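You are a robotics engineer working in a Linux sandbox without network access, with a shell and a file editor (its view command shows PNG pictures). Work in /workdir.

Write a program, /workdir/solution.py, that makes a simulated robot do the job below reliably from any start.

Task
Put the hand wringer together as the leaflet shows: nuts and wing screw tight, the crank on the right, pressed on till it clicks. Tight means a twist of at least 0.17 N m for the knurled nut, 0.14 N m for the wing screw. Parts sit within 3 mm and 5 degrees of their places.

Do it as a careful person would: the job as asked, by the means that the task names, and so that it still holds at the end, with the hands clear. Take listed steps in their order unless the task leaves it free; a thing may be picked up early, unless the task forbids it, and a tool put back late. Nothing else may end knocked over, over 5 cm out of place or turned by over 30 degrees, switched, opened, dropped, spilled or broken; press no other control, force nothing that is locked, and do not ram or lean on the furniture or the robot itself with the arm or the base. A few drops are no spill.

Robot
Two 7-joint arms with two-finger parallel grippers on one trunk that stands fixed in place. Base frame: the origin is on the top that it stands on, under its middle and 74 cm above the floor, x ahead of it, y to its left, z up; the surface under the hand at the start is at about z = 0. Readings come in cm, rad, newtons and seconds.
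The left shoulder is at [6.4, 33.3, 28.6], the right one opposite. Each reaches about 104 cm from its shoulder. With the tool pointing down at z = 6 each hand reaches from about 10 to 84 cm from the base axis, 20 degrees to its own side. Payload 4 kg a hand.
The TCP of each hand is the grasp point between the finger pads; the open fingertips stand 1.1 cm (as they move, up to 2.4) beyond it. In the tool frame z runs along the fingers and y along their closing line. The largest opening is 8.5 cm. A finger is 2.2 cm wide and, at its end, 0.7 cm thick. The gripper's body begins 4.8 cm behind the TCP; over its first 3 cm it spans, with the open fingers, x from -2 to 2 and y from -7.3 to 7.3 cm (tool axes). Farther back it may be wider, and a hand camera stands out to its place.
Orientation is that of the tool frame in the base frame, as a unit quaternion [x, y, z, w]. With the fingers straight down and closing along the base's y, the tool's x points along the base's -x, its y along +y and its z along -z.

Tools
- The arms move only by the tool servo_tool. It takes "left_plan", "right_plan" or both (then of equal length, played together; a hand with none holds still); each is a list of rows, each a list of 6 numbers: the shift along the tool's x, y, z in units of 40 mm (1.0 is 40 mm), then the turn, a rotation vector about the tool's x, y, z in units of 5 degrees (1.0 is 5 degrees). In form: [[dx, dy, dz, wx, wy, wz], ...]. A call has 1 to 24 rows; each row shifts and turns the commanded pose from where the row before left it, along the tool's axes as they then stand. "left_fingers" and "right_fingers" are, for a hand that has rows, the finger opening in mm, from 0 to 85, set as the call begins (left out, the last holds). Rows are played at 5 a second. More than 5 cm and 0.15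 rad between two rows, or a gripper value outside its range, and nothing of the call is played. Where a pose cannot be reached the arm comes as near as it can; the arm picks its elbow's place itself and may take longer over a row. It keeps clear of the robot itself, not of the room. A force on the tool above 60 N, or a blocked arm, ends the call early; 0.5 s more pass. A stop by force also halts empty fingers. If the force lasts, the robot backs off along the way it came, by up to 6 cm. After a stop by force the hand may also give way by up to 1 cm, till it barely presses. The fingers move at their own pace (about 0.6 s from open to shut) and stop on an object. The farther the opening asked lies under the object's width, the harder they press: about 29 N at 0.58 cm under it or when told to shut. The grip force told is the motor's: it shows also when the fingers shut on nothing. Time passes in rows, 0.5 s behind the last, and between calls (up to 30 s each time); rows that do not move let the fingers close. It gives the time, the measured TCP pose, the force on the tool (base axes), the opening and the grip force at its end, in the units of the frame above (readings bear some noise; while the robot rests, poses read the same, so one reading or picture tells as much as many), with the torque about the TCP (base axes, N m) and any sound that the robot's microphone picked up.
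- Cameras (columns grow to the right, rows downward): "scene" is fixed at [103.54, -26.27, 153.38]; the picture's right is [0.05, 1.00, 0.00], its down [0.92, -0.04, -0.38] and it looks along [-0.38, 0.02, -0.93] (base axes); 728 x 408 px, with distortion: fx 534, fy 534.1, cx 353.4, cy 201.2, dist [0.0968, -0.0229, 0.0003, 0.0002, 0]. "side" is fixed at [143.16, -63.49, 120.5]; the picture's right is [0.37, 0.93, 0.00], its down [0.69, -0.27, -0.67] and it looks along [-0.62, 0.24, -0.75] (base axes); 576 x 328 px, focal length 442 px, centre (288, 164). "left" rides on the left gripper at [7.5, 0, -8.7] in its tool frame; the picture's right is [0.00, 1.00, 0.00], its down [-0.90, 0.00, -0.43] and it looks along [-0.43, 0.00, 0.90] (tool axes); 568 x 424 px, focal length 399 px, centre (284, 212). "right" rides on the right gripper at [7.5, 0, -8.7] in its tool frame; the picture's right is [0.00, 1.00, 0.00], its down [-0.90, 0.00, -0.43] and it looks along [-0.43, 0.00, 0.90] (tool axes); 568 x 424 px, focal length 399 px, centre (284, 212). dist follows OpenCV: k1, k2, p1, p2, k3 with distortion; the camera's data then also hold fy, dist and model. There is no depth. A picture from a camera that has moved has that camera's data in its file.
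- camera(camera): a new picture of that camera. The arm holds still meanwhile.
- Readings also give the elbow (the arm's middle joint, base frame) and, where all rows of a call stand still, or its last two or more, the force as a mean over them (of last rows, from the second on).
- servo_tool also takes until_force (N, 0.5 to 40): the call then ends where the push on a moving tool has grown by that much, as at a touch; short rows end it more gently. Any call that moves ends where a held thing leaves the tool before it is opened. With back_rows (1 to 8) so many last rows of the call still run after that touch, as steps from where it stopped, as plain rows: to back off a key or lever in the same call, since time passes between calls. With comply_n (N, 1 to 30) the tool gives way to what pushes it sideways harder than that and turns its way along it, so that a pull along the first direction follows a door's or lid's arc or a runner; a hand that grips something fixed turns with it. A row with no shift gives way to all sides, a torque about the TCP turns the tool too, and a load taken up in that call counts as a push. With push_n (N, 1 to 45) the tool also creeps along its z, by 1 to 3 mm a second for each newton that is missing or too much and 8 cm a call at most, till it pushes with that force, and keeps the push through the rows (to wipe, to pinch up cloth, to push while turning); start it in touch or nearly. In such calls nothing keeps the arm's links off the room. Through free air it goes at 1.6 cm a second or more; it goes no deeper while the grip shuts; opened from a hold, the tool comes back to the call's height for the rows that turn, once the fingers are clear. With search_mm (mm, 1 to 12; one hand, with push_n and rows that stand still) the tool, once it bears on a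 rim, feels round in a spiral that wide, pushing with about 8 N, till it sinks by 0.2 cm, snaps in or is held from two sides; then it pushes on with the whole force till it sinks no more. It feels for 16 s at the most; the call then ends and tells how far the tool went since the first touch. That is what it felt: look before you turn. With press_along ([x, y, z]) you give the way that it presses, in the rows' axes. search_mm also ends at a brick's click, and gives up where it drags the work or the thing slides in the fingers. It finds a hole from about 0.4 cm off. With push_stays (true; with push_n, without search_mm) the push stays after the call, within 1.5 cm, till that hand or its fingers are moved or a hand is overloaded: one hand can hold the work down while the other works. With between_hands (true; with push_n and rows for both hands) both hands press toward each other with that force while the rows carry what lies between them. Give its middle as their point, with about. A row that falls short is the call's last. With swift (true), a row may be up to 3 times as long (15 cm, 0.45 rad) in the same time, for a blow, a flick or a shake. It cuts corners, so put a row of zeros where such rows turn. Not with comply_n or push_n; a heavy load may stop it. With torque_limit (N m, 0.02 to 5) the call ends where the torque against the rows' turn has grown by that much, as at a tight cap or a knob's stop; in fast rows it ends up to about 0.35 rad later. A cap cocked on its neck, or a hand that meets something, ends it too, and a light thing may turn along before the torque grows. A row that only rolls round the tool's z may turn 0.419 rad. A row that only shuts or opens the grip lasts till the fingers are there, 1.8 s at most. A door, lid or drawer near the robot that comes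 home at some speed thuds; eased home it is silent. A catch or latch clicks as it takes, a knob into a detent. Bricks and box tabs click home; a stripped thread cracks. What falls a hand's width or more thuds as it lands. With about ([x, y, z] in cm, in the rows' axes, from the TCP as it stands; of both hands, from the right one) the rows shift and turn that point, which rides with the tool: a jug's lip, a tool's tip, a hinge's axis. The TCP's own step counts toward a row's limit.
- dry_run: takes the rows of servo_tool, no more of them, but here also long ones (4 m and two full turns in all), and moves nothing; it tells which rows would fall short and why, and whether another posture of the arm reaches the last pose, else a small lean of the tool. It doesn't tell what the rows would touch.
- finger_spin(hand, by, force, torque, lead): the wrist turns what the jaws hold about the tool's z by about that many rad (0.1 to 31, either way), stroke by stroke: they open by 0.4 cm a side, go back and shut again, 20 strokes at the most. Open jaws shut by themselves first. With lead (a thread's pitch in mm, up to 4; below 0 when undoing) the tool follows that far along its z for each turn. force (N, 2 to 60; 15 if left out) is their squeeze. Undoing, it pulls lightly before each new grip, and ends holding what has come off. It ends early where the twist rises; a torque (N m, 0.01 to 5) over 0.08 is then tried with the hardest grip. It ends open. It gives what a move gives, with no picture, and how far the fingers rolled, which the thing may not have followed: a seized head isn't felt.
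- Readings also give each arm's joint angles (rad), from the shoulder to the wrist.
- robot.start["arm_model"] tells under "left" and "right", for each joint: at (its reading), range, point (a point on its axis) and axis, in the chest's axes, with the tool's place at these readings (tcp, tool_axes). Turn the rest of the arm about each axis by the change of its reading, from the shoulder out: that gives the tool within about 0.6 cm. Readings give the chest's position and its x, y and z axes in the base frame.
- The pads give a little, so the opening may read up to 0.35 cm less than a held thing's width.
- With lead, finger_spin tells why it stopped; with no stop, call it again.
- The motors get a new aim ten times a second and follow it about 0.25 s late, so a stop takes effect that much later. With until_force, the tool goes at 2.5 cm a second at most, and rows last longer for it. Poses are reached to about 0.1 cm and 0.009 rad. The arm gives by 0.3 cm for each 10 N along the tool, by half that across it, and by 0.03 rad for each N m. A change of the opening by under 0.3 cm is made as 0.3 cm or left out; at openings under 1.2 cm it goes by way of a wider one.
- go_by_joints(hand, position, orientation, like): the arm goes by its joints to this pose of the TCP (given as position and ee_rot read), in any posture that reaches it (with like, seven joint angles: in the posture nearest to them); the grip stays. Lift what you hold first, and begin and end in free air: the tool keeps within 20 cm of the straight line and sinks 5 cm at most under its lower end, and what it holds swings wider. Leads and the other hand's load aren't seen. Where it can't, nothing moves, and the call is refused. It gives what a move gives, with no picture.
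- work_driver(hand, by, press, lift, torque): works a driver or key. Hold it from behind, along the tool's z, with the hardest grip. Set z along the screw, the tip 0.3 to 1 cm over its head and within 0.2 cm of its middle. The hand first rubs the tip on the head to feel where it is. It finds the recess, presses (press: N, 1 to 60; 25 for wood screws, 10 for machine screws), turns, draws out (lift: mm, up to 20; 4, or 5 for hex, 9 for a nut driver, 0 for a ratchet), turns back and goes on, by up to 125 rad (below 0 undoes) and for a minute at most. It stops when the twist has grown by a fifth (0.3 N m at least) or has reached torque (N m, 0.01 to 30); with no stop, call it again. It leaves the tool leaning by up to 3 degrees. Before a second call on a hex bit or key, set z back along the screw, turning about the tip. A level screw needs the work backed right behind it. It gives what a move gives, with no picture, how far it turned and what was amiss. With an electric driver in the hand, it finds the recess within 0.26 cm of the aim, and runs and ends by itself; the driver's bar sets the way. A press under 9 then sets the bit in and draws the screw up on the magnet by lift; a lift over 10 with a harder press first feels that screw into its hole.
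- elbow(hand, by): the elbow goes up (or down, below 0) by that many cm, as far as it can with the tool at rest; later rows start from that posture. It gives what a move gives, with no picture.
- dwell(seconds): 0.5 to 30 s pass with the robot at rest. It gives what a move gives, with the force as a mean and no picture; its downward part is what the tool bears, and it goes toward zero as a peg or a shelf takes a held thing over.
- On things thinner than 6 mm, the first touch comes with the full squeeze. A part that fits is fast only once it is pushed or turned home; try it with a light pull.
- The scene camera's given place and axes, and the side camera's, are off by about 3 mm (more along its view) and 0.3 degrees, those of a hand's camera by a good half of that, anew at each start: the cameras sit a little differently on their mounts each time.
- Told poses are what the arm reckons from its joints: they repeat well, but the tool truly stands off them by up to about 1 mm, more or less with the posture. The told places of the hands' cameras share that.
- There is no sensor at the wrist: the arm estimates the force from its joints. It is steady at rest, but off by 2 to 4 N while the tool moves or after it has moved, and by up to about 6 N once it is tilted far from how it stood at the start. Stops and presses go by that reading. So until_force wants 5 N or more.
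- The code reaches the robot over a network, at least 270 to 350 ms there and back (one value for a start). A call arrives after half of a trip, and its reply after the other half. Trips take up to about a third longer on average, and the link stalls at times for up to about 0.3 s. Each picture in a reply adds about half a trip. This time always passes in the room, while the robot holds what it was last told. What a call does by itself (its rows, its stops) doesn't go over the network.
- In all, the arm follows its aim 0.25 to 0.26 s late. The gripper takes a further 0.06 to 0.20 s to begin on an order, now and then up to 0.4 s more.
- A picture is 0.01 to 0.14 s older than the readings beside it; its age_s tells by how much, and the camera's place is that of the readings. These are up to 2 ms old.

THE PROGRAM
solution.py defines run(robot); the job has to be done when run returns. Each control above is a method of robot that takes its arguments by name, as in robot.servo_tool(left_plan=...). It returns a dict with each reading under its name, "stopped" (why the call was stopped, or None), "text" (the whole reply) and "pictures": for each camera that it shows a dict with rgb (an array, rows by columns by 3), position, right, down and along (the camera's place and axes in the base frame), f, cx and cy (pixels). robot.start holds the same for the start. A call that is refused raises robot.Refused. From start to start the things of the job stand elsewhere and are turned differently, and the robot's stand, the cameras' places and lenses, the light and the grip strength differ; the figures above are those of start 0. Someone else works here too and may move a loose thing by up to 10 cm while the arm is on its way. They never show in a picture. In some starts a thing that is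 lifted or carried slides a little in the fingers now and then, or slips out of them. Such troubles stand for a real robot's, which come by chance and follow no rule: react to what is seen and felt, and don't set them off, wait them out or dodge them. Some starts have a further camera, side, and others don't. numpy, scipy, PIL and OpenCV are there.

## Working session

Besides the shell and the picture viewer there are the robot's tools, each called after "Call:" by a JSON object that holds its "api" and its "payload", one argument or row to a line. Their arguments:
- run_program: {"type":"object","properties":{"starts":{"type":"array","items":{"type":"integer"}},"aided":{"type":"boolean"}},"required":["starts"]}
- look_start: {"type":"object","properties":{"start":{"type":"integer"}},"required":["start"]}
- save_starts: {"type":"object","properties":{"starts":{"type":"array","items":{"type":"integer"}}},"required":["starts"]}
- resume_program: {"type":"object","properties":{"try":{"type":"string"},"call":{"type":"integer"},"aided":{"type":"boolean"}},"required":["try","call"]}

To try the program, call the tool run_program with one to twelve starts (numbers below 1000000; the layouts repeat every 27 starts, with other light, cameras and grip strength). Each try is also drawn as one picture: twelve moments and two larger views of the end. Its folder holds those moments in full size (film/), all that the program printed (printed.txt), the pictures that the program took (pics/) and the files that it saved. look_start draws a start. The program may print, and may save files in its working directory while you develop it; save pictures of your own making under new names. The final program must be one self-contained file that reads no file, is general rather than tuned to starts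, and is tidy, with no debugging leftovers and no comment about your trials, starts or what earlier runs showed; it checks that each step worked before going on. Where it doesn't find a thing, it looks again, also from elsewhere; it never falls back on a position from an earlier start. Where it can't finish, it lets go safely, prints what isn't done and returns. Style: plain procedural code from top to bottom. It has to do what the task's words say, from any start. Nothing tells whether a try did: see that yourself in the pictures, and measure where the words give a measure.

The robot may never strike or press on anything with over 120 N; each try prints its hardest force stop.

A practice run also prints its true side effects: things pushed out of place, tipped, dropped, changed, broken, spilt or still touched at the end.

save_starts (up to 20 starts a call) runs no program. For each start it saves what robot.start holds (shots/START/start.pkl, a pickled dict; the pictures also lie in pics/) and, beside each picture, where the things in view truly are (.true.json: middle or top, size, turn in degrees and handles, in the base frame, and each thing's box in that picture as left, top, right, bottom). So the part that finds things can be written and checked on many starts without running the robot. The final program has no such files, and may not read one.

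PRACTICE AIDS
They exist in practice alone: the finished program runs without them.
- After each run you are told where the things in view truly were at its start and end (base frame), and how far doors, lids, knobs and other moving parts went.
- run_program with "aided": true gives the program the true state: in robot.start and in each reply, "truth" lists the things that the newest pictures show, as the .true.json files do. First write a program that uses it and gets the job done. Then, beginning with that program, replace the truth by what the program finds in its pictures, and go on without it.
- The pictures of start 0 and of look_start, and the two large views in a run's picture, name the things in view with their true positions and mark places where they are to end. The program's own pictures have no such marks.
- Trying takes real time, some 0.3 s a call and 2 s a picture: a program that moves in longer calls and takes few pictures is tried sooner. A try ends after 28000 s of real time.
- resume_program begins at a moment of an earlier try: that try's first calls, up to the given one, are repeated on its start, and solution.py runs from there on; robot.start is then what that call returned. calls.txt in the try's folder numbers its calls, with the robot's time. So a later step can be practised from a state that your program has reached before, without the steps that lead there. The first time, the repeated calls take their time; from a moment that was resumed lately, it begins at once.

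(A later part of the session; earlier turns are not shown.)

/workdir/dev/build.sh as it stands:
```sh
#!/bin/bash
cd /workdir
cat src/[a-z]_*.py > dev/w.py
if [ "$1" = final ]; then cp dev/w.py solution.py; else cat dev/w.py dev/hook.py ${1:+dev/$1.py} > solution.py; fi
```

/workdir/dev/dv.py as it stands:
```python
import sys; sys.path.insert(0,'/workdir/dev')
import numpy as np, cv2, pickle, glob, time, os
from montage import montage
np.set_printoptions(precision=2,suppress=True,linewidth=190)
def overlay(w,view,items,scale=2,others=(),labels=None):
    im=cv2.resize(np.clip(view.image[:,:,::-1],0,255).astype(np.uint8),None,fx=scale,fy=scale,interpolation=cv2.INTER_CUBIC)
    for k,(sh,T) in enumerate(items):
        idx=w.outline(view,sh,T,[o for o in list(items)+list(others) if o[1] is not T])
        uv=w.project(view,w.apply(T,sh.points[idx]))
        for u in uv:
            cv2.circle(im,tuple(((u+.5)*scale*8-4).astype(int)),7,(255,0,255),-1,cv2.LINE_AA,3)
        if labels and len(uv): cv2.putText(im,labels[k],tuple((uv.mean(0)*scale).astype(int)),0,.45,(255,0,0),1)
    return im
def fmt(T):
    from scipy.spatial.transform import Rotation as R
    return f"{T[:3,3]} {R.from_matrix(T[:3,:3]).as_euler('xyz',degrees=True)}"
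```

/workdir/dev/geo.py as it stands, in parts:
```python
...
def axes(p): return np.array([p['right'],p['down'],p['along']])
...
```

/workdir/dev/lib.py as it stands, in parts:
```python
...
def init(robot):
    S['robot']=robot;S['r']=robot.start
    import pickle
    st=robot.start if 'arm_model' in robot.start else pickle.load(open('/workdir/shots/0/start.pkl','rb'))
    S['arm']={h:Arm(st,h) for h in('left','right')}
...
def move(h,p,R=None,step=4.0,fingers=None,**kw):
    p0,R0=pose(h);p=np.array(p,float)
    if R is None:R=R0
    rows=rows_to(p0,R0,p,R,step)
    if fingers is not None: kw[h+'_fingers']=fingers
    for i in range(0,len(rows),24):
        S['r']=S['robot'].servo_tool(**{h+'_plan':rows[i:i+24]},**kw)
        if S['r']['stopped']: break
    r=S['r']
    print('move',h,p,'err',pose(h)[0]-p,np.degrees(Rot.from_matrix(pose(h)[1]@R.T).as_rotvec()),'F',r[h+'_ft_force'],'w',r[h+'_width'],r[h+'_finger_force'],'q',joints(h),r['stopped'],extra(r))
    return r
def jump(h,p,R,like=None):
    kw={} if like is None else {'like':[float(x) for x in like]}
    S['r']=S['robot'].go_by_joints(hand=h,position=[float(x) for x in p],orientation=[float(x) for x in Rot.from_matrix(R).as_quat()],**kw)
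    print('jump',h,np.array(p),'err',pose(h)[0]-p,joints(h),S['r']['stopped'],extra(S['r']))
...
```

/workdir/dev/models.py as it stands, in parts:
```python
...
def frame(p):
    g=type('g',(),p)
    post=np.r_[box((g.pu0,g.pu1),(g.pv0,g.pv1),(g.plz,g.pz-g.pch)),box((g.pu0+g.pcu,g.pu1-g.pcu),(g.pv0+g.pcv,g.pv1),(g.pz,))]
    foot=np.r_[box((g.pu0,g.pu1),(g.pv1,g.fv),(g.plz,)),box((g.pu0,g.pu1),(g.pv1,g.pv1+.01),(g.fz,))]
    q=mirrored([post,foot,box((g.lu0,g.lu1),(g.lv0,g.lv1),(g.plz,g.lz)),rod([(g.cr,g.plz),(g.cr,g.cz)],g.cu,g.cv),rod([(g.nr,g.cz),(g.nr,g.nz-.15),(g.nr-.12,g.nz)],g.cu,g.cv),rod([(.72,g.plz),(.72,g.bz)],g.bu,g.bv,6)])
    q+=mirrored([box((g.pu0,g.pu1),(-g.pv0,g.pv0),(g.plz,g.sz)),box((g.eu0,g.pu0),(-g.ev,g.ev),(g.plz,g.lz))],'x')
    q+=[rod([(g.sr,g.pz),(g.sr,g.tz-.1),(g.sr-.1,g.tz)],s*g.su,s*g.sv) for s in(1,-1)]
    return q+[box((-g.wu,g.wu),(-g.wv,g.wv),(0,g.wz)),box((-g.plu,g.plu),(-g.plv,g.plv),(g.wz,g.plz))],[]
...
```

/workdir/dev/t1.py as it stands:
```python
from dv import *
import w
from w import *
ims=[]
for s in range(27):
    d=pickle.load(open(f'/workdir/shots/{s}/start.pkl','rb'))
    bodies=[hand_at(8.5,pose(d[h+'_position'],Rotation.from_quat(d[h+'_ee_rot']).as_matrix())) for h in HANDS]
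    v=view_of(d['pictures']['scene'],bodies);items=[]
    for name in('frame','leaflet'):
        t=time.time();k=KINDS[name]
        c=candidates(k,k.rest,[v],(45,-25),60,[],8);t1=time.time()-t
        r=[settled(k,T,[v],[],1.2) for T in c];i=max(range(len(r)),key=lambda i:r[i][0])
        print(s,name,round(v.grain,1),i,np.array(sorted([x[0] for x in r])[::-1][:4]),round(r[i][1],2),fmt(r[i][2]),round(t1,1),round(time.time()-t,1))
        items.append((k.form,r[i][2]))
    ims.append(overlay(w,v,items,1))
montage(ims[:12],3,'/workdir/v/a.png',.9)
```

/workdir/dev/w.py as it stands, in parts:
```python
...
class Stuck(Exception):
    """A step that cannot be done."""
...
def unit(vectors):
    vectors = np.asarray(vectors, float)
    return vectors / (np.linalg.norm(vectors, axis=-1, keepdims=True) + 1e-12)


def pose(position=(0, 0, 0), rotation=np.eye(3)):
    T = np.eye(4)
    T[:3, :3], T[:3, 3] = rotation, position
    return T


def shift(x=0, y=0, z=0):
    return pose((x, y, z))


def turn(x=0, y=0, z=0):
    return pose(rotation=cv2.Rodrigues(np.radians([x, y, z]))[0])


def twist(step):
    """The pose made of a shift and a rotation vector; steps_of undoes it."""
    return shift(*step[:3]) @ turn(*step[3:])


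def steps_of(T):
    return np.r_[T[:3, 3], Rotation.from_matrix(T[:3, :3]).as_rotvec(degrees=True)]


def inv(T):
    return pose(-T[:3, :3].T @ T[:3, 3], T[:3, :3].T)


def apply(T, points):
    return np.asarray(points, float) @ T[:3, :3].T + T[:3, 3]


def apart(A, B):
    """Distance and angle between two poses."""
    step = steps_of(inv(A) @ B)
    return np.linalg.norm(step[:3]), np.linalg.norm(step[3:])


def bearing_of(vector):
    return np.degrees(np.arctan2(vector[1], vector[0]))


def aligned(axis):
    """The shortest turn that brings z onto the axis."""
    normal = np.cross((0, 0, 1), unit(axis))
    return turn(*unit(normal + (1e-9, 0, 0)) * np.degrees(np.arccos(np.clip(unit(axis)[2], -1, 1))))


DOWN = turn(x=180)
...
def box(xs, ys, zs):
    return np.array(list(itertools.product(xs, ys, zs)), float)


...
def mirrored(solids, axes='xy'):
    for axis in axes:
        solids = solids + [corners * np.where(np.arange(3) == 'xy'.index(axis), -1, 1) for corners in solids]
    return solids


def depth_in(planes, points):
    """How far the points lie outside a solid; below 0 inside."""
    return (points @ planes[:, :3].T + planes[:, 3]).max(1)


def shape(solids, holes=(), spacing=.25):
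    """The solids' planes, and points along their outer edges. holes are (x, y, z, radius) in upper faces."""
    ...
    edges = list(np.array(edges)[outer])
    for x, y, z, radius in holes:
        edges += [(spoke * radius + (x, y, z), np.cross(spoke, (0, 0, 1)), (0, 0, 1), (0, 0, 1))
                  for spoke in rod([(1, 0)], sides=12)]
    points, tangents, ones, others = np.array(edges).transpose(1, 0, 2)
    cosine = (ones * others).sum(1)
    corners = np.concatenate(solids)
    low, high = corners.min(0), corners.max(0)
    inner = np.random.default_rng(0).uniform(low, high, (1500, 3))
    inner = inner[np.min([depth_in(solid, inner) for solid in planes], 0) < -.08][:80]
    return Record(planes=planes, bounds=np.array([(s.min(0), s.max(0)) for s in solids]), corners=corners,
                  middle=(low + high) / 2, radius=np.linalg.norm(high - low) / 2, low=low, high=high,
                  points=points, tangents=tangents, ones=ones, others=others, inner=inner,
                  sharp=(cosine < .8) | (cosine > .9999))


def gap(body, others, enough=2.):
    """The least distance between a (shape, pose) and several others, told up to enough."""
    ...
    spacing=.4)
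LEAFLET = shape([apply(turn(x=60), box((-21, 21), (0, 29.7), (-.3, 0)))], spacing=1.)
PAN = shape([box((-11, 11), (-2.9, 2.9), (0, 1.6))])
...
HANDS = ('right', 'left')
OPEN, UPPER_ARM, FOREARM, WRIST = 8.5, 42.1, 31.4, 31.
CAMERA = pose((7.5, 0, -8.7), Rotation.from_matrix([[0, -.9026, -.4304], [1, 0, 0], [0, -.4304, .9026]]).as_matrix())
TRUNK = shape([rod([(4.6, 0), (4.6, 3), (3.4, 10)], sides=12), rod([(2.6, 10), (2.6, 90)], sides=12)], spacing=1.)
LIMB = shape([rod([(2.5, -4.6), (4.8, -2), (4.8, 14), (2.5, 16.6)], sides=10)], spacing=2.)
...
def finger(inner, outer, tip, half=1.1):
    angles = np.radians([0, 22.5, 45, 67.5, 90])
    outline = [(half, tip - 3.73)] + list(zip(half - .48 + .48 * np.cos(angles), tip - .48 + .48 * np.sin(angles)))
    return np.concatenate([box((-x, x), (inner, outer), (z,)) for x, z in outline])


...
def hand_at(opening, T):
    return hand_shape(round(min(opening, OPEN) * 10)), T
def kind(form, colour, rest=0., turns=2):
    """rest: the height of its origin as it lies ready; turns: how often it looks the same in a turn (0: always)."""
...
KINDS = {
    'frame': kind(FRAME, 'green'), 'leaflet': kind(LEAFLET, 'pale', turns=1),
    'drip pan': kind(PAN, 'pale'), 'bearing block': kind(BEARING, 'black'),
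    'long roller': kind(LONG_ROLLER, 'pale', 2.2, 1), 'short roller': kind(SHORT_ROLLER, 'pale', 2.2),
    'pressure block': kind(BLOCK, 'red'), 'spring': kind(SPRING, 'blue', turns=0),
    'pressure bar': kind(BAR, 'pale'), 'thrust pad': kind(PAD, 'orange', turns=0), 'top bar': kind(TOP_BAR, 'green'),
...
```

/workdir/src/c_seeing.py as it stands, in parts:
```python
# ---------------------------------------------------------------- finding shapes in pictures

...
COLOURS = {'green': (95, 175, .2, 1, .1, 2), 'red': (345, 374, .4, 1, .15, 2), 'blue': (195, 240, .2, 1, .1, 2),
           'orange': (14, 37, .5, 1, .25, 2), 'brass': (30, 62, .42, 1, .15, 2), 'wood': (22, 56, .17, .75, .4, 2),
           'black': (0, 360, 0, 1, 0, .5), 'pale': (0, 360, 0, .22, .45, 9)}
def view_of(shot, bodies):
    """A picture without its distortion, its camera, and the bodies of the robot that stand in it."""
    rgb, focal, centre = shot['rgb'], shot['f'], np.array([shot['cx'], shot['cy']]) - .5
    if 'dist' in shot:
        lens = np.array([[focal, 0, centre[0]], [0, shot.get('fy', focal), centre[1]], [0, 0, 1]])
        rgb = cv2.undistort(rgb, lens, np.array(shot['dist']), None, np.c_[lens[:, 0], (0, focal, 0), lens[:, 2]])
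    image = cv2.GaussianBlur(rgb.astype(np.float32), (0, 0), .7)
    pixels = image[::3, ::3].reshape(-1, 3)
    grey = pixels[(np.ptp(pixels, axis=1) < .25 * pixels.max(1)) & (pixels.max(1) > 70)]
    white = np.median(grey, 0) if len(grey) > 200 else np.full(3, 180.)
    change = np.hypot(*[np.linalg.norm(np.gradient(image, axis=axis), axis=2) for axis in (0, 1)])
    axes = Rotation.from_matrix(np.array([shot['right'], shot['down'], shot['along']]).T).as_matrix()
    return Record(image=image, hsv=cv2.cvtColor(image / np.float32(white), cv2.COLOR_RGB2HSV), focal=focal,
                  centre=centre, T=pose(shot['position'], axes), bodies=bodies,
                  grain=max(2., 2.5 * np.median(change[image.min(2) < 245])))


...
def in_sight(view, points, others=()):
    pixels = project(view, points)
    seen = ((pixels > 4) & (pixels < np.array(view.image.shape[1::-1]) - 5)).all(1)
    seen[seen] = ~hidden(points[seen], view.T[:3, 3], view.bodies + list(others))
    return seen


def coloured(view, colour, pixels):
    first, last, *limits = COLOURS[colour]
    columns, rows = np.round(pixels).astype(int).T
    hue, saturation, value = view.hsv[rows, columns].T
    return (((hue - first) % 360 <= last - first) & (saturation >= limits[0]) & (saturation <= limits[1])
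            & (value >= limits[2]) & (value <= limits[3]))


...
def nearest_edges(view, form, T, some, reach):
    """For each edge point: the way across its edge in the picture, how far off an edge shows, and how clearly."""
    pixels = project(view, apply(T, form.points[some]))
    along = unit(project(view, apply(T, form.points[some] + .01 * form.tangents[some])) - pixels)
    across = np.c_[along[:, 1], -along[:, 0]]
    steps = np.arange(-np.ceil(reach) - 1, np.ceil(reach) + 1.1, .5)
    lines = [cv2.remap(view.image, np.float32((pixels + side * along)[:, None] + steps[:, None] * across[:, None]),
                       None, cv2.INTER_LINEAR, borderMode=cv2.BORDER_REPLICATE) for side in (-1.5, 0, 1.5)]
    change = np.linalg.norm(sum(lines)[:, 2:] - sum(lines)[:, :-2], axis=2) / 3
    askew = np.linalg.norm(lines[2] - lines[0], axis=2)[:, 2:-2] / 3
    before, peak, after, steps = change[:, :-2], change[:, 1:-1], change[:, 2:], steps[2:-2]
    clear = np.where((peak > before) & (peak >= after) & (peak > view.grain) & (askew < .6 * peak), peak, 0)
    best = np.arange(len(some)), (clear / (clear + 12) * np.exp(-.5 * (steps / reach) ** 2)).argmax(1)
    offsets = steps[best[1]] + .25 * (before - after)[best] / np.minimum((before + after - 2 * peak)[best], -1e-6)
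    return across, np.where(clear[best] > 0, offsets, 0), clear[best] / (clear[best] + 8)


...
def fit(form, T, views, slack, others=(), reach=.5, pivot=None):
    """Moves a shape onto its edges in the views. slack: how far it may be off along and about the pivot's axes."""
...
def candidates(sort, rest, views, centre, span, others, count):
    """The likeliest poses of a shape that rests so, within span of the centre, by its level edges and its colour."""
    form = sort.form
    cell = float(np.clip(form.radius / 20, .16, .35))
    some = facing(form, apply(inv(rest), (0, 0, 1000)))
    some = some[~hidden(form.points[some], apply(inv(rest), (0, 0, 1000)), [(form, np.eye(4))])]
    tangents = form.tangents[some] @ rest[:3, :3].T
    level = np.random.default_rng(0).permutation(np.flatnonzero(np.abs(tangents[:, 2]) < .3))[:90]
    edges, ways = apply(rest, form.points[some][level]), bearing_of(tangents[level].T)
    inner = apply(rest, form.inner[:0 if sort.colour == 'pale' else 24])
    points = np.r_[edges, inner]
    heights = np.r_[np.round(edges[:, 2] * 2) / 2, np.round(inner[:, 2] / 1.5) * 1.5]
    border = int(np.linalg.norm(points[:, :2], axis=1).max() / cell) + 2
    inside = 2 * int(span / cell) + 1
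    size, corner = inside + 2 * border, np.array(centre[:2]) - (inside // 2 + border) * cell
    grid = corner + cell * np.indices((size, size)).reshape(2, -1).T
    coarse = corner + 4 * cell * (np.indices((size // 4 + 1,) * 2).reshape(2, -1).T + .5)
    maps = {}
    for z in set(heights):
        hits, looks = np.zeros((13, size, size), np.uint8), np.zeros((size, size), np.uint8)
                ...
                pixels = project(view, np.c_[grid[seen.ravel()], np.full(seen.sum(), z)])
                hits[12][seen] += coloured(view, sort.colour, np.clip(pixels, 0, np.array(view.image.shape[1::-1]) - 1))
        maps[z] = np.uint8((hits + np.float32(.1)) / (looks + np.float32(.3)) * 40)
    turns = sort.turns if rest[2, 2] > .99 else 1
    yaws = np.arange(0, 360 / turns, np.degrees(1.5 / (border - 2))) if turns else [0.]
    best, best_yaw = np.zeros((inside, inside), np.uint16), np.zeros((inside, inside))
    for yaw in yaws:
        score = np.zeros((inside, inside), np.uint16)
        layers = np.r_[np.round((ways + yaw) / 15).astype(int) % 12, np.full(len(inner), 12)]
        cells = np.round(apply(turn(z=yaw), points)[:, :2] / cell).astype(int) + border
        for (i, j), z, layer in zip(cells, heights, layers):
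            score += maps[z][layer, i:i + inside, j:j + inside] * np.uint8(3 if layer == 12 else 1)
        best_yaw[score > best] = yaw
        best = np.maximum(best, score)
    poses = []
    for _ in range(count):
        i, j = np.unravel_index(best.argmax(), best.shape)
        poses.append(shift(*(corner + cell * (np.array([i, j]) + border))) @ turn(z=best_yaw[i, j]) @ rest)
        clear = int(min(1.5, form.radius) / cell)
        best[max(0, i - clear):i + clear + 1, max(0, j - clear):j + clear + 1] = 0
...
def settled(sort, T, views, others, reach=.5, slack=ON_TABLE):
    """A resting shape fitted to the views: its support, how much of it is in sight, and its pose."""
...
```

View /workdir/v/a.png

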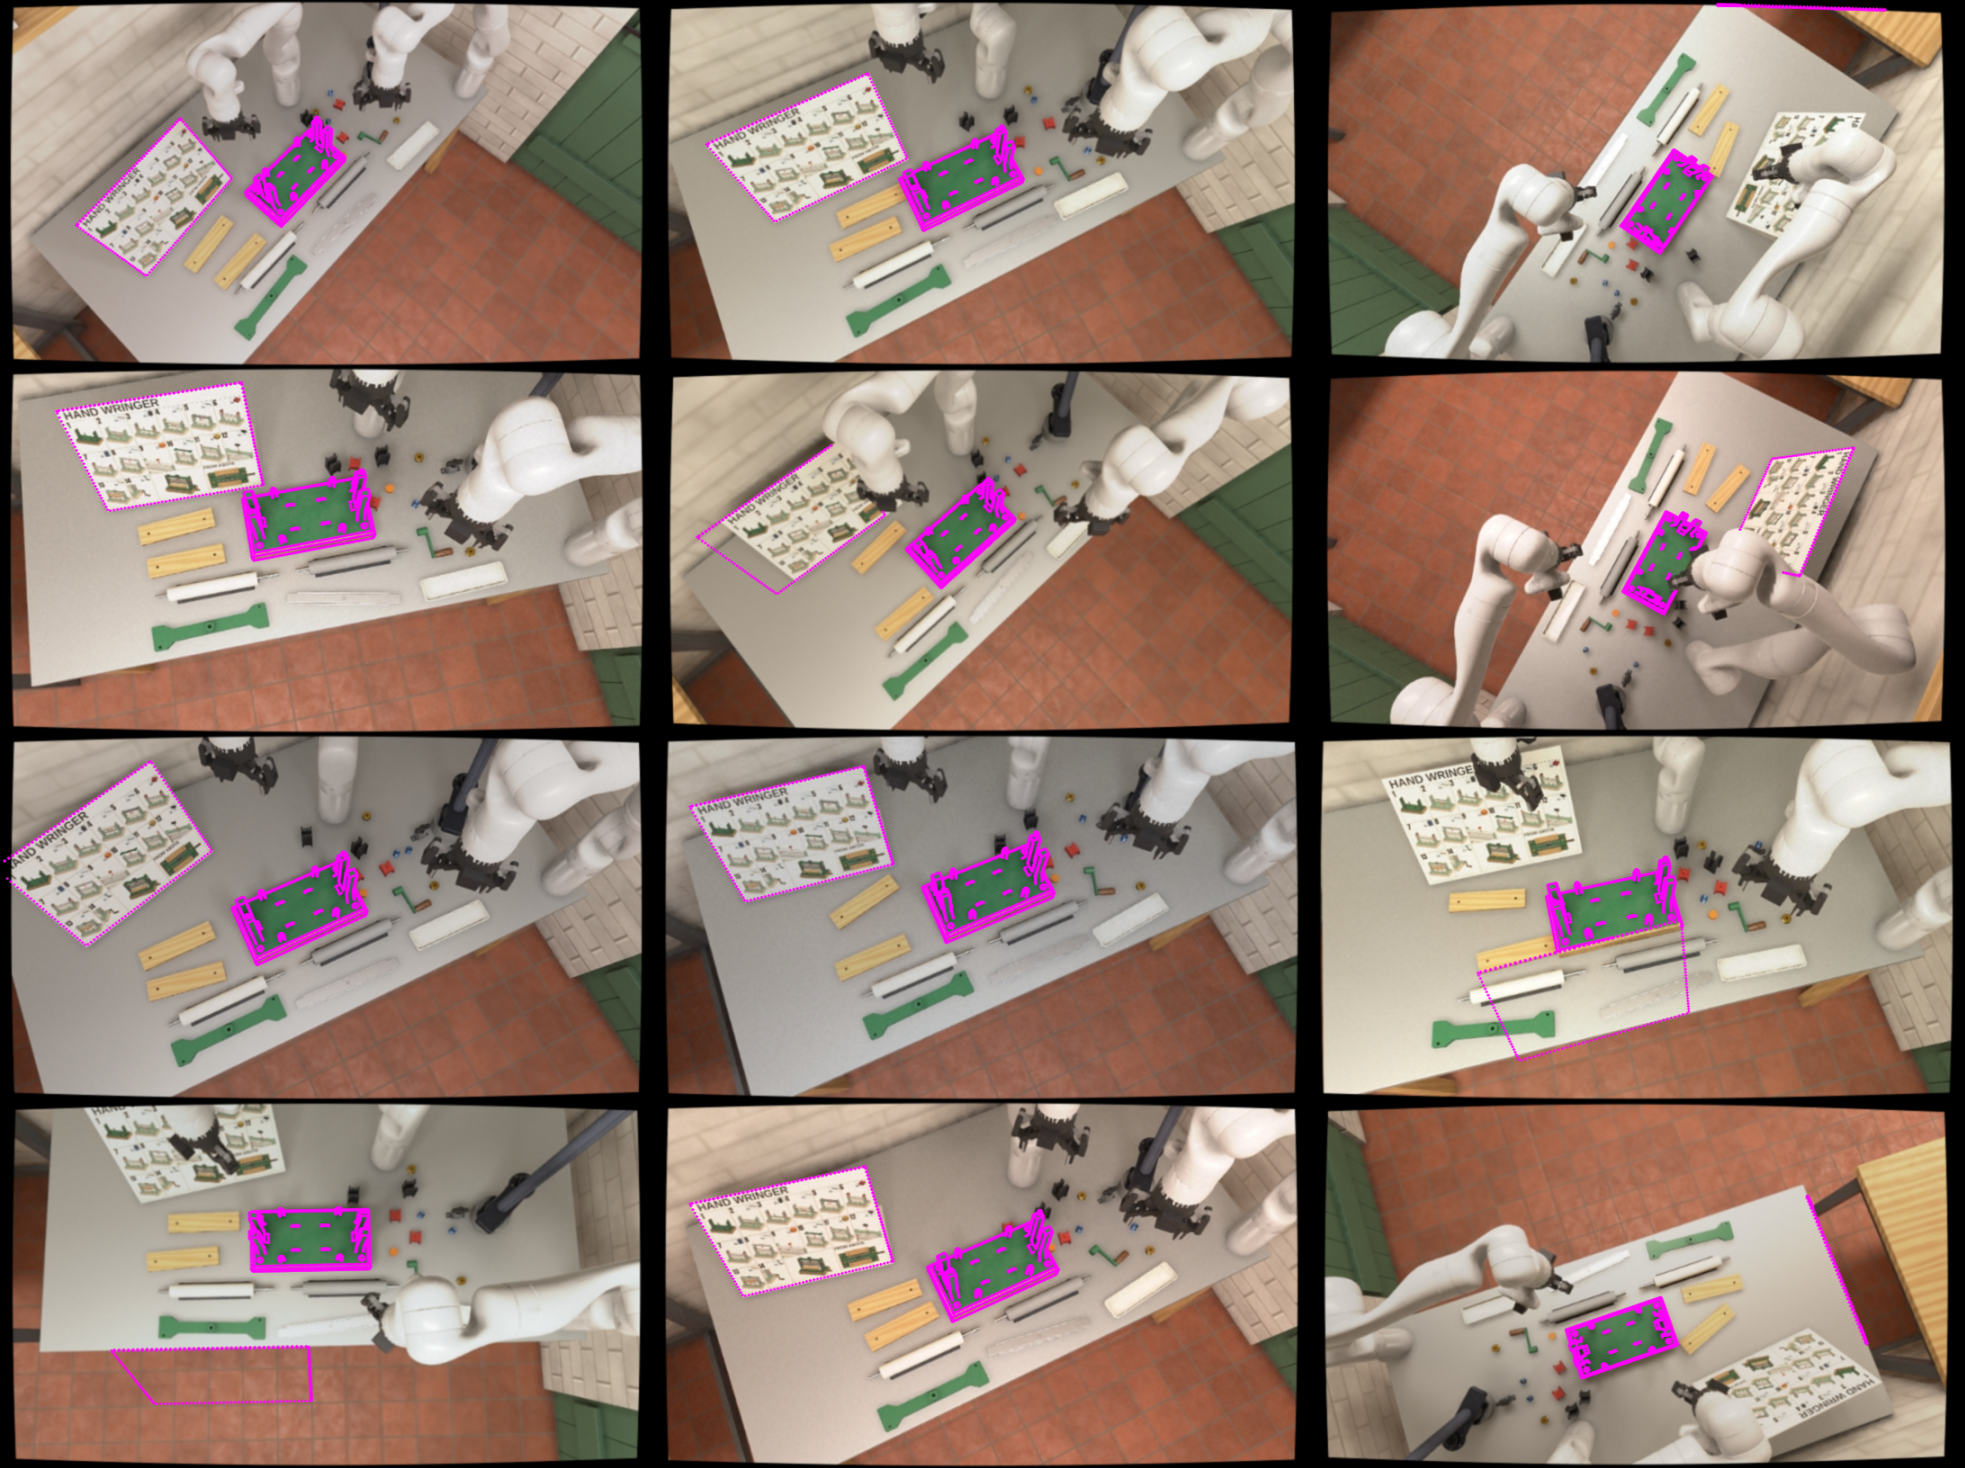

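```bash
cd /workdir; python - <<'E'
import re
p='src/c_seeing.py';s=open(p).read()
s=s.replace("""        rgb = cv2.undistort(rgb, lens, np.array(shot['dist']), None, np.c_[lens[:, 0], (0, focal, 0), lens[:, 2]])
""","""        grid = cv2.initUndistortRectifyMap(lens, np.array(shot['dist']), None, np.c_[lens[:, 0], (0, focal, 0), lens[:, 2]],
                                           rgb.shape[1::-1], cv2.CV_32FC1)
        rgb = cv2.remap(rgb, *grid, cv2.INTER_CUBIC, borderMode=cv2.BORDER_REPLICATE)
""")
s=s.replace("""    return Record(image=image, hsv=cv2.cvtColor(image / np.float32(white), cv2.COLOR_RGB2HSV), focal=focal,
                  centre=centre, T=pose(shot['position'], axes), bodies=bodies,
                  grain=max(2., 2.5 * np.median(change[image.min(2) < 245])))
""","""    hsv = cv2.cvtColor(image / np.float32(white), cv2.COLOR_RGB2HSV)
    grain = max(2., 2 * np.median(change[image.min(2) < 245]))
    window = (int(4 * focal / max(shot['position'][2], 20)),) * 2
    printed = cv2.blur(np.float32((change > 2 * grain) & (hsv[..., 1] < .22) & (hsv[..., 2] > .6)), window) > .15
    return Record(image=image, hsv=hsv, grain=grain, printed=printed, focal=focal, centre=centre,
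                  T=pose(shot['position'], axes), bodies=bodies)
""")
s=s.replace("""    first, last, *limits = COLOURS[colour]
    columns, rows = np.round(pixels).astype(int).T
""","""    columns, rows = np.round(pixels).astype(int).T
    if colour == 'print':
        return view.printed[rows, columns]
    first, last, *limits = COLOURS[colour]
""")
s=s.replace("np.round(inner[:, 2] / 1.5) * 1.5]","np.round(inner[:, 2] / layer) * layer]").replace("    points = np.r_[edges, inner]\n","    points, layer = np.r_[edges, inner], max(1.5, form.radius / 6)\n")
s=s.replace("""        layers = np.r_[np.round((ways + yaw) / 15).astype(int) % 12, np.full(len(inner), 12)]""","""        cues = np.r_[np.round((ways + yaw) / 15).astype(int) % 12, np.full(len(inner), 12)]""").replace("for (i, j), z, layer in zip(cells, heights, layers):","for (i, j), z, cue in zip(cells, heights, cues):").replace("maps[z][layer, i:i + inside, j:j + inside] * np.uint8(3 if layer == 12 else 1)","maps[z][cue, i:i + inside, j:j + inside] * np.uint8(3 if cue == 12 else 1)")
open(p,'w').write(s)
p='src/b_parts.py';s=open(p).read()
s=s.replace("kind(LEAFLET, 'pale', turns=1)","kind(LEAFLET, 'print', .3, 1)").replace("(0, 29.7), (-.3, 0)))","(0, 29.7), (-.2, 0)))")
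open(p,'w').write(s)
p='src/a_geometry.py';s=open(p).read()
s=s.replace("""    inner = np.random.default_rng(0).uniform(low, high, (1500, 3))
    inner = inner[np.min([depth_in(solid, inner) for solid in planes], 0) < -.08][:80]
""","""    inner = np.random.default_rng(0).uniform(low, high, (12000, 3))
    inner = inner[np.min([depth_in(solid, inner) for solid in planes], 0) < -.05][:80]
""")
open(p,'w').write(s)
E
cat > src/d_moving.py <<'E'
# ---------------------------------------------------------------- the robot

# What the program knows: the last reply, the poses and openings asked of the hands, what they hold, and the things.
W = Record(robot=None, reply=None, shoulder={}, aim={}, opening={}, mount={}, held={}, things=[], frame=None)


def other_hand(hand):
    return HANDS[1 - HANDS.index(hand)]


def tool(hand):
    return pose(W.reply[hand + '_position'], Rotation.from_quat(W.reply[hand + '_ee_rot']).as_matrix())


def width(hand):
    return W.reply[hand + '_width']


def call(control, **arguments):
    W.reply = getattr(W.robot, control)(**arguments)
    return W.reply


def arm_bodies(hand):
    joints = [W.shoulder[hand] * (1, 1, 0), W.shoulder[hand], np.array(W.reply[hand + '_elbow']),
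              apply(tool(hand), (0, 0, -WRIST))]
    return [(LIMB, pose(start + unit(end - start) * along) @ aligned(end - start))
            for start, end in zip(joints, joints[1:]) for along in np.linspace(0, np.linalg.norm(end - start) - 12, 3)]


def robot_bodies():
    return [(TRUNK, np.eye(4))] + [body for hand in HANDS for body in arm_bodies(hand) + [hand_at(width(hand), tool(hand))]]


def body_of(thing):
    return thing.sort.form, thing.T


def bodies(*but):
    """The things whose places are known."""
    return [body_of(thing) for thing in W.things if thing.T is not None and not any(thing is one for one in but)]


def obstacles(hand, *but):
    far = other_hand(hand)
    return (bodies(W.held[hand], *but) + [(TRUNK, np.eye(4)), hand_at(width(far), tool(far))]
            + arm_bodies(far) + arm_bodies(hand)[:3])


def picture(camera):
    shot = call('camera', camera=camera)['pictures'][camera]
    view = view_of(shot, robot_bodies())
    view.camera = camera
    if camera in HANDS:
        view.tool = view.T @ inv(CAMERA)
        view.T = view.tool @ W.mount[camera]
    return view


def reaches(hand, T):
    """Whether the arm takes this tool pose at ease, with its elbow up."""
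    line = apply(T, (0, 0, -WRIST)) - W.shoulder[hand]
    length, line = np.linalg.norm(line), unit(line)
    if not 25.5 < length < 72.7:
        return False
    cosine = (FOREARM ** 2 + length ** 2 - UPPER_ARM ** 2) / (2 * FOREARM * length)
    up = unit((0, 0, 1) - line * line[2])
    forearm = line * cosine - up * np.sqrt(1 - cosine ** 2)
    bend = forearm @ T[:3, 2]
    downward = unit(T[:3, 2] - forearm * bend) @ unit(forearm * forearm[2] - (0, 0, 1))
    return -.41 < bend < .96 and downward > -.3 and unit(forearm - T[:3, 2] * bend) @ T[:3, 0] > -.87


def to_polar(hand, T):
    """A tool pose as azimuth about the arm's base, radius, height, lean (two angles) and roll."""
    offset = T[:2, 3] - W.shoulder[hand][:2]
    local = turn(z=-bearing_of(offset)) @ T
    lean = aligned(-local[:3, 2])
    return np.r_[bearing_of(offset), np.linalg.norm(offset), T[2, 3], steps_of(lean)[3:5],
                 bearing_of((inv(lean) @ local)[:3, 0])]


def from_polar(hand, place):
    azimuth, radius, height, lean_x, lean_y, roll = place
    return (shift(*W.shoulder[hand][:2]) @ turn(z=azimuth) @ shift(radius, 0, height) @ turn(lean_x, lean_y)
            @ turn(z=roll) @ DOWN)


def straight(start, end, step=3.5):
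    """The poses of a straight move, a row apart."""
    change = steps_of(inv(start) @ end)
    count = int(max(np.linalg.norm(change[:3]) / step, np.linalg.norm(change[3:]) / min(8, 5 * step)) + .999) or 1
    return [start @ twist(change * (i + 1) / count) for i in range(count)]


def swung(hand, start, end):
    """The poses of a move round the arm's own base, between two polar places."""
    change = np.abs(end - start)
    length = np.linalg.norm([np.radians(change[0]) * max(start[1], end[1]), change[1], change[2]])
    count = int(max(length / 4.4, (abs(end[0] - start[0] + end[5] - start[5]) + change[3] + change[4]
                                   + change[0] * np.radians(np.abs(np.r_[start[3:5], end[3:5]]).max())) / 8)) + 1
    return [from_polar(hand, start + (end - start) * (i + 1) / count) for i in range(count)]


def rows_of(start, path):
    return [(steps_of(inv(A) @ B) / (4, 4, 4, 5, 5, 5)).tolist() for A, B in zip([start] + path, path)]


def can_follow(hand, path):
    some = [path[i] for i in sorted(set(np.linspace(len(path) - 1, 0, 24).round().astype(int)))]
    try:
        return 'fall short' not in W.robot.dry_run(**{hand + '_plan': rows_of(W.aim[hand], some)})['text']
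    except W.robot.Refused:
        return False


def play(hand, path, opening=None, **options):
    """Moves the tool through the poses. True if it got to the last."""
    if opening is not None:
        W.opening[hand] = options[hand + '_fingers'] = opening
        options[hand + '_fingers'] = float(np.clip(opening * 10, 0, 85))
    for first in range(0, len(path), 24):
        part = path[first:first + 24]
        reply = call('servo_tool', **{hand + '_plan': rows_of(W.aim[hand], part)}, **options)
        distance, angle = apart(tool(hand), part[-1])
        arrived = not reply['stopped'] and distance < .6 and angle < 2.5
        W.aim[hand] = part[-1] if arrived else tool(hand)
        if W.held[hand]:
            W.held[hand].T = tool(hand) @ W.held[hand].grip
        if not arrived:
            return False
    return True


def move(hand, T, step=3.5, **options):
    return play(hand, straight(W.aim[hand], T, step), **options)


def clearance(hand, T, opening, others, load=None, enough=1.):
    """The room that the hand, and the (shape, grip) that it carries, have at this pose."""
    moving = [hand_at(opening, T)] + ([(load[0], T @ load[1])] if load else [])
    return min(min(gap(body, others, enough), apply(body[1], body[0].corners)[:, 2].min()) for body in moving)


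def route(hand, goal, opening):
    """A free way for the hand from where it is to the goal, as low as will do; or None."""
    held = W.held[hand]
    load, others = held and (held.sort.form, held.grip), obstacles(hand)
    start, end = to_polar(hand, W.aim[hand]), to_polar(hand, goal)
    needs = [clearance(hand, T, opening, others, load, 1.5) - .1 for T in (W.aim[hand], goal)]

    def raised(place, height, inward):
        for pull in np.arange(inward, 30, 1.5):
            for radius in (place[1] - pull, place[1] + pull):
                higher = np.r_[place[0], radius, max(height, place[2]), place[3:]]
                if reaches(hand, from_polar(hand, higher)):
                    return higher
        return place

    def free(T):
        need = min([1.4] + [room + .1 * apart(T, one)[0] for room, one in zip(needs, (W.aim[hand], goal))])
        return clearance(hand, T, opening, others, load, need) >= need

    for height, inward in ((0, 0), (12, 0), (20, 0), (28, 0), (34, 0), (40, 0), (34, 8), (40, 8)):
        places = [start, raised(start, height, inward), raised(end, height, inward), end] if height else [start, end]
        path = [T for a, b in zip(places, places[1:]) if np.abs(a - b).max() > 1e-3 for T in swung(hand, a, b)] or [goal]
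        halves = [A @ twist(steps_of(inv(A) @ B) / 2) for A, B in zip([W.aim[hand]] + path, path)]
        if all(free(T) for T in path[1::3] + path[::3] + path[2::3] + halves):
            yield path


def travel(hand, goal, opening=None, beyond=()):
    """Takes the hand to the goal through free air, if it can also go on from there to the poses beyond."""
    wide = max(width(hand), opening or 0)
    for path in itertools.islice(route(hand, goal, wide), 3):
        if can_follow(hand, path + list(beyond)):
            if not play(hand, path, opening):
                move(hand, shift(z=2) @ W.aim[hand])
                return False
            return True
    return False


PARKED = {'right': (-40, 29, 42, 0, 0, 0), 'left': (-15, 36, 38, 0, 0, 0)}


def unfold(hand):
    """Parks an arm in its plain posture, from high in the air."""
    goal, model = from_polar(hand, PARKED[hand]), W.model[hand]
    like = [np.radians(PARKED[hand][0]) * np.sign(model['axis'][0][2]), 0, 0, 1.5, 0, 1.6, 0]
    call('go_by_joints', hand=hand, position=goal[:3, 3].tolist(), like=like,
         orientation=Rotation.from_matrix(goal[:3, :3]).as_quat().tolist())
    W.aim[hand] = goal if apart(goal, tool(hand))[0] < .3 else tool(hand)


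def park(hand):
    goal = from_polar(hand, PARKED[hand])
    if apart(W.aim[hand], goal)[0] > 1 and not travel(hand, goal):
        raise Stuck(f'the {hand} arm finds no way back')


def look(hand, points, distance, but=(), leans=(0, 20, 40), avoid=()):
    """Brings the hand's camera to where it sees the points best, and takes a picture; None if it gets nowhere."""
    middle, others, options = (points.min(0) + points.max(0)) / 2, obstacles(hand), []
    here = to_polar(hand, W.aim[hand])
    for lean in leans:
        for way, roll in itertools.product(range(0, 360, 45 if lean else 360), range(0, 360, 30)):
            T = pose(middle) @ turn(z=way) @ turn(y=lean) @ turn(z=roll - way) @ DOWN
            T = T @ pose(-apply(CAMERA, distance * unit((0, -.17, 1))))
            if reaches(hand, T) and all(apart(T, one)[0] > 6 for one in avoid):
                options.append((lean / 200 + abs(to_polar(hand, T)[5] - here[5]) / 1500, T))
    ranked, screens = [], bodies(*but) + [(TRUNK, np.eye(4))] + arm_bodies('left') [:3] + arm_bodies('right')[:3]
    for cost, T in sorted(options, key=lambda option: option[0]):
        if len(ranked) > 2 and cost > sorted(option[0] for option in ranked)[2]:
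            break
        if clearance(hand, T, OPEN, others, enough=2) >= 2:
            lens = Record(T=T @ CAMERA, bodies=[hand_at(OPEN, T)], **W.lens)
            ranked.append((cost + 1 - in_sight(lens, points, screens).mean(), T))
    for cost, T in sorted(ranked, key=lambda option: option[0])[:5]:
        if travel(hand, T, OPEN):
            return picture(hand)
    return None


E
python - <<'E'
p='/workdir/src/c_seeing.py';s=open(p).read()
s=s.replace("np.array(view.image.shape[1::-1])","view.size").replace("focal=focal, centre=centre,\n                  T=","focal=focal, centre=centre,\n                  size=np.array(rgb.shape[1::-1]), T=")
open(p,'w').write(s)
E
cat > src/e_knowing.py <<'E'
# ---------------------------------------------------------------- finding the things

def add_thing(name, T, sort=None):
    W.things.append(Record(name=name, sort=sort or KINDS[name], T=T, done=False, grip=None))
    return W.things[-1]


def calibrate(hand, shot):
    """Finds how the camera sits on its mount, from the open fingers' pads in its picture."""
    view, y = view_of(shot, []), width(hand) / 2
    pads = shape(mirrored([finger(y, y + .155, 1.09, 1.09), finger(y + .155, y + .665, 1.09)], 'y'), spacing=.12)
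    x, inner = pads.points[:, 0], np.abs(pads.points[:, 1]) < y + .01
    pads.sharp &= np.where(inner, (pads.points[:, 2] > -2.4) & (x < .8), x > .95)
    for name in ('points', 'tangents', 'ones', 'others'):
        setattr(pads, name, getattr(pads, name)[np.where(inner, (pads.points[:, 2] > -2.4) & (x < .8), x > .95)] if name == 'points' else None) if False else None
    keep = np.where(inner, (pads.points[:, 2] > -2.4) & (x < .8), x > .95)
    pads = Record(**{**vars(pads), **{name: getattr(pads, name)[keep] for name in ('points', 'tangents', 'ones', 'others', 'sharp')}})
    view.T = CAMERA
    T = np.eye(4)
    for reach in (.45, .25):
        T = fit(pads, T, [view], (.17, .17, .25, .1, .1, .1), reach=reach, pivot=CAMERA)
    W.mount[hand] = inv(T) @ CAMERA
    W.lens = dict(focal=view.focal, centre=view.centre, size=view.size)


def begin(robot):
    W.robot, W.reply, W.model = robot, robot.start, robot.start['arm_model']
    W.things, W.frame = [], None
    for hand in HANDS:
        W.shoulder[hand] = np.array([*W.model[hand]['point'][0][:2], 0]) + W.reply['chest position']
        W.aim[hand], W.opening[hand], W.held[hand] = tool(hand), OPEN, None
        calibrate(hand, robot.start['pictures'][hand])


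def patch(x, y, half_x, half_y):
    """Points on the table round a place given in the wringer's axes."""
    return apply(W.frame.T, box(np.linspace(x - half_x, x + half_x, 7), np.linspace(y - half_y, y + half_y, 5), (1.,)))


E
python - <<'E'
p='/workdir/src/e_knowing.py';s=open(p).read()
a=s.index("    pads.sharp &=");b=s.index("    keep = np.where")
s=s[:a]+s[b:]
open(p,'w').write(s)
E
cat > dev/hook.py <<'E'


# ======== dev hook
import sys, os, time, pickle
sys.path.insert(0, '/workdir/dev')
import dv as _dv
_me = sys.modules.get(__name__) or Record(**globals())
_log = open('log.txt', 'w', buffering=1)
_n = [0]
_t0 = time.time()
def log(*a):
    print(*a, file=_log)
def _loc(T):
    return _dv.fmt(inv(W.frame.T) @ T) if W.frame is not None and W.frame.T is not None else _dv.fmt(T)
class _Spy:
    def __init__(s, robot): s._r = robot
    def __getattr__(s, k):
        f = getattr(s._r, k)
        if k in ('start', 'Refused'): return f
        def g(**a):
            _n[0] += 1
            short = {x: (len(y) if x.endswith('_plan') else y) for x, y in a.items() if x not in ('position', 'orientation', 'like')}
            try: r = f(**a)
            except s._r.Refused as e:
                log(f'#{_n[0]} {k} {short} REFUSED {e}'); raise
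            extra = ' | '.join(l for l in r['text'].split('\n') if not l.startswith(('clock', 'left_', 'right_', 'chest')) and 'joints allow' not in l)
            h = a.get('hand') or ('left' if 'left_plan' in a else 'right' if 'right_plan' in a else None)
            if k == 'dry_run':
                if 'fall short' in r['text']: log(f'#{_n[0]} dry {extra[:330]}')
            elif h:
                T = pose(r[h + '_position'], Rotation.from_quat(r[h + '_ee_rot']).as_matrix())
                log(f"#{_n[0]} {r['clock']} {k} {short} {_loc(T)} F{r[h + '_ft_force']} w{r[h + '_width']} g{r[h + '_finger_force']} {extra}")
            else: log(f'#{_n[0]} {k} {short} [{time.time() - _t0:.0f}s] {extra if k != "camera" else ""}')
            return r
        return g
_begin = begin
def begin(robot):
    _begin(_Spy(robot))
_picture = picture
def picture(camera):
    v = _picture(camera); v.n = _n[0]
    shot = W.reply['pictures'][camera]
    pickle.dump(dict(reply={k: x for k, x in W.reply.items() if k != 'pictures'}, shot={k: x for k, x in shot.items() if k != 'rgb'}, state=_state(), camera=camera), open(f'v{v.n:03d}.pkl', 'wb'))
    return v
def _state():
    return dict(n=_n[0], shoulder=W.shoulder, aim=W.aim, opening=W.opening, mount=W.mount, model=W.model, lens=W.lens,
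                extra={k: x for k, x in vars(W).items() if k not in ('robot', 'reply', 'shoulder', 'aim', 'opening', 'mount', 'model', 'lens', 'things', 'held', 'frame')},
                things=[{k: x for k, x in vars(t).items() if k != 'sort'} for t in W.things],
                held={h: next((i for i, t in enumerate(W.things) if t is W.held[h]), None) for h in HANDS})
def _restore(robot, path):
    s = pickle.load(open(path, 'rb')); s = s.get('state', s)
    W.robot, W.reply = _Spy(robot), robot.start; _n[0] = s['n']
    for k in ('shoulder', 'aim', 'opening', 'mount', 'model', 'lens'): setattr(W, k, s[k])
    for k, x in s['extra'].items(): setattr(W, k, x)
    W.things = [Record(sort=KINDS[t['name']], **t) for t in s['things']]
    W.held = {h: None if i is None else W.things[i] for h, i in s['held'].items()}
    W.frame = next(t for t in W.things if t.name == 'frame')
E
cat > dev/x_survey.py <<'E'
def run(robot):
    begin(robot)
    log({h: steps_of(inv(CAMERA) @ W.mount[h]) for h in HANDS})
    views = [view_of(robot.start['pictures']['scene'], robot_bodies())]
    for hand in ('left', 'right'): unfold(hand); log(W.reply[hand + '_joint angles'])
    views.append(picture('scene'))
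    k = KINDS['frame']
    T = max((settled(k, T, views, [], 1.2) for T in candidates(k, k.rest, views, (45, -25), 60, [], 4)), key=lambda r: r[0])[2]
    if T[1, 0] < 0: T = T @ turn(z=180)
    W.frame = add_thing('frame', T)
    add_thing('leaflet', pose((51.96, -62.69, .3)) @ turn(z=134))
    for x, y, hx, hy, d in ((-28, 14, 18, 12, 45), (-28, -12, 20, 14, 45), (0, 0, 18, 10, 42), (5, -19, 22, 10, 42), (35, -20, 16, 12, 42)):
        v = look('right', patch(x, y, hx, hy), d, but=[W.frame] if y == 0 else []); log(x, y, v is not None, W.reply['right_joint angles'])
    park('right'); log(W.reply['right_joint angles'])
    for x, y, hx, hy, d in ((30, -8, 15, 10, 36), (30, 10, 15, 12, 36), (26, 8, 10, 12, 34)):
        v = look('left', patch(x, y, hx, hy), d, avoid=[W.aim['left']]); log(x, y, v is not None, W.reply['left_joint angles'])
    park('left'); log(W.reply['left_joint angles'])
E
dev/build.sh x_survey; cd dev; python t1.py | grep leaflet; cat > t2.py <<'E'
from dv import *
import w
from w import *
X=[]
for s in range(27):
    d=pickle.load(open(f'/workdir/shots/{s}/start.pkl','rb'))
    begin(Record(start=d));X.append([steps_of(inv(CAMERA)@W.mount[h]) for h in HANDS])
X=np.array(X);print(X[0],X.mean((0,1)),X.std((0,1)))
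E
python t2.py
```

```text
0 leaflet 4.7 0 [0.99 0.79 0.75 0.73] 1.0 [ 54.86 -66.11   0.37] [ -0.35  -0.05 140.72] 0.8 0.8
1 leaflet 4.7 0 [0.87 0.7  0.66 0.61] 1.0 [ 52.76 -63.94   0.4 ] [ -0.4    0.15 135.85] 0.8 0.9
2 leaflet 6.4 5 [0.63 0.5  0.47 0.43] 0.91 [ 66.   -15.95   0.26] [  0.29   0.   134.97] 0.8 0.8
3 leaflet 6.0 0 [1.   0.66 0.62 0.61] 1.0 [ 52.05 -62.57   0.4 ] [ -0.43   0.15 133.76] 0.8 0.9
4 leaflet 4.4 4 [0.99 0.99 0.71 0.71] 0.74 [ 42.69 -67.34   0.35] [ -0.28  -0.01 131.07] 0.8 0.8
5 leaflet 6.3 6 [0.92 0.68 0.68 0.68] 0.72 [ 49.71 -67.16   0.34] [ -0.25   0.02 137.23] 0.8 0.8
6 leaflet 4.1 1 [0.73 0.54 0.53 0.49] 0.96 [ 49.36 -70.99   0.39] [ -0.32   0.06 150.7 ] 0.8 0.8
7 leaflet 5.5 0 [0.98 0.7  0.61 0.57] 1.0 [ 54.05 -76.41   0.38] [ -0.36   0.11 126.91] 0.7 0.8
8 leaflet 5.2 0 [0.98 0.6  0.47 0.46] 0.86 [ 42.48 -63.22   0.38] [ -0.31   0.06 134.98] 0.8 0.8
9 leaflet 4.2 0 [0.56 0.54 0.4  0.38] 1.0 [-11.89  21.63   0.29] [   0.09   -0.07 -135.01] 0.7 0.8
10 leaflet 5.7 0 [0.85 0.59 0.49 0.46] 1.0 [ 58.77 -75.29   0.39] [ -0.36   0.18 124.09] 0.8 0.8
11 leaflet 5.4 0 [0.99 0.98 0.87 0.77] 1.0 [ 93.48 -82.97   0.2 ] [ 0.75 -0.   45.19] 0.8 0.9
12 leaflet 5.8 0 [0.91 0.56 0.52 0.46] 1.0 [ 55.65 -73.5    0.39] [ -0.37   0.18 125.52] 0.7 0.7
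13 leaflet 5.2 0 [0.95 0.93 0.92 0.9 ] 1.0 [ 93.67 -83.41   0.45] [-1.12 -0.01 45.51] 0.8 0.8
14 leaflet 4.7 7 [0.95 0.64 0.62 0.51] 0.85 [ 49.63 -63.57   0.36] [ -0.28   0.11 121.52] 0.8 0.8
15 leaflet 5.5 2 [0.85 0.52 0.43 0.43] 0.84 [ 44.61 -62.62   0.39] [ -0.38   0.16 136.75] 0.7 0.8
16 leaflet 5.3 0 [0.95 0.95 0.73 0.71] 0.96 [ 51.52 -72.32   0.37] [ -0.37   0.01 147.03] 0.8 0.8
17 leaflet 5.6 2 [0.56 0.53 0.46 0.45] 1.0 [ 41.96 -59.32   0.19] [  0.81   0.   -28.81] 0.8 0.8
18 leaflet 5.5 1 [0.81 0.81 0.57 0.54] 1.0 [ 46.71 -75.29   0.4 ] [ -0.4    0.13 141.46] 0.8 0.8
19 leaflet 5.2 0 [0.98 0.82 0.7  0.64] 0.86 [ 45.48 -66.99   0.36] [ -0.38  -0.01 122.15] 0.8 0.9
20 leaflet 5.6 3 [0.53 0.53 0.53 0.5 ] 1.0 [ 60.19 -41.98   0.28] [  0.1   -0.01 -45.11] 0.8 0.9
21 leaflet 4.0 0 [0.98 0.57 0.5  0.48] 1.0 [ 59.76 -66.6    0.41] [ -0.47   0.24 133.01] 0.8 0.9
22 leaflet 5.2 2 [0.99 0.76 0.69 0.63] 0.71 [ 52.09 -74.41   0.35] [ -0.31  -0.04 120.96] 0.8 0.8
23 leaflet 4.1 3 [0.85 0.83 0.71 0.65] 1.0 [ 26.61 -80.8    0.3 ] [ -0.02   0.13 -59.36] 0.8 0.8
24 leaflet 4.1 4 [0.64 0.64 0.48 0.48] 0.8 [ 46.76 -63.27   0.37] [ -0.27   0.01 132.63] 0.8 0.8
25 leaflet 4.3 0 [0.99 0.76 0.68 0.68] 1.0 [ 40.14 -66.39   0.38] [ -0.38  -0.02 149.27] 0.8 0.8
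26 leaflet 6.2 3 [0.47 0.45 0.45 0.44] 0.95 [ 50.03 -80.45   0.28] [  0.1   -0.   135.24] 0.8 0.9
[[ 0.09  0.03  0.28 -0.03  0.07  0.09]
 [ 0.21  0.04 -0.14 -0.04  0.02 -0.03]] [-0.01  0.02 -0.03  0.01  0.   -0.01] [0.11 0.09 0.21 0.03 0.05 0.1 ]
```

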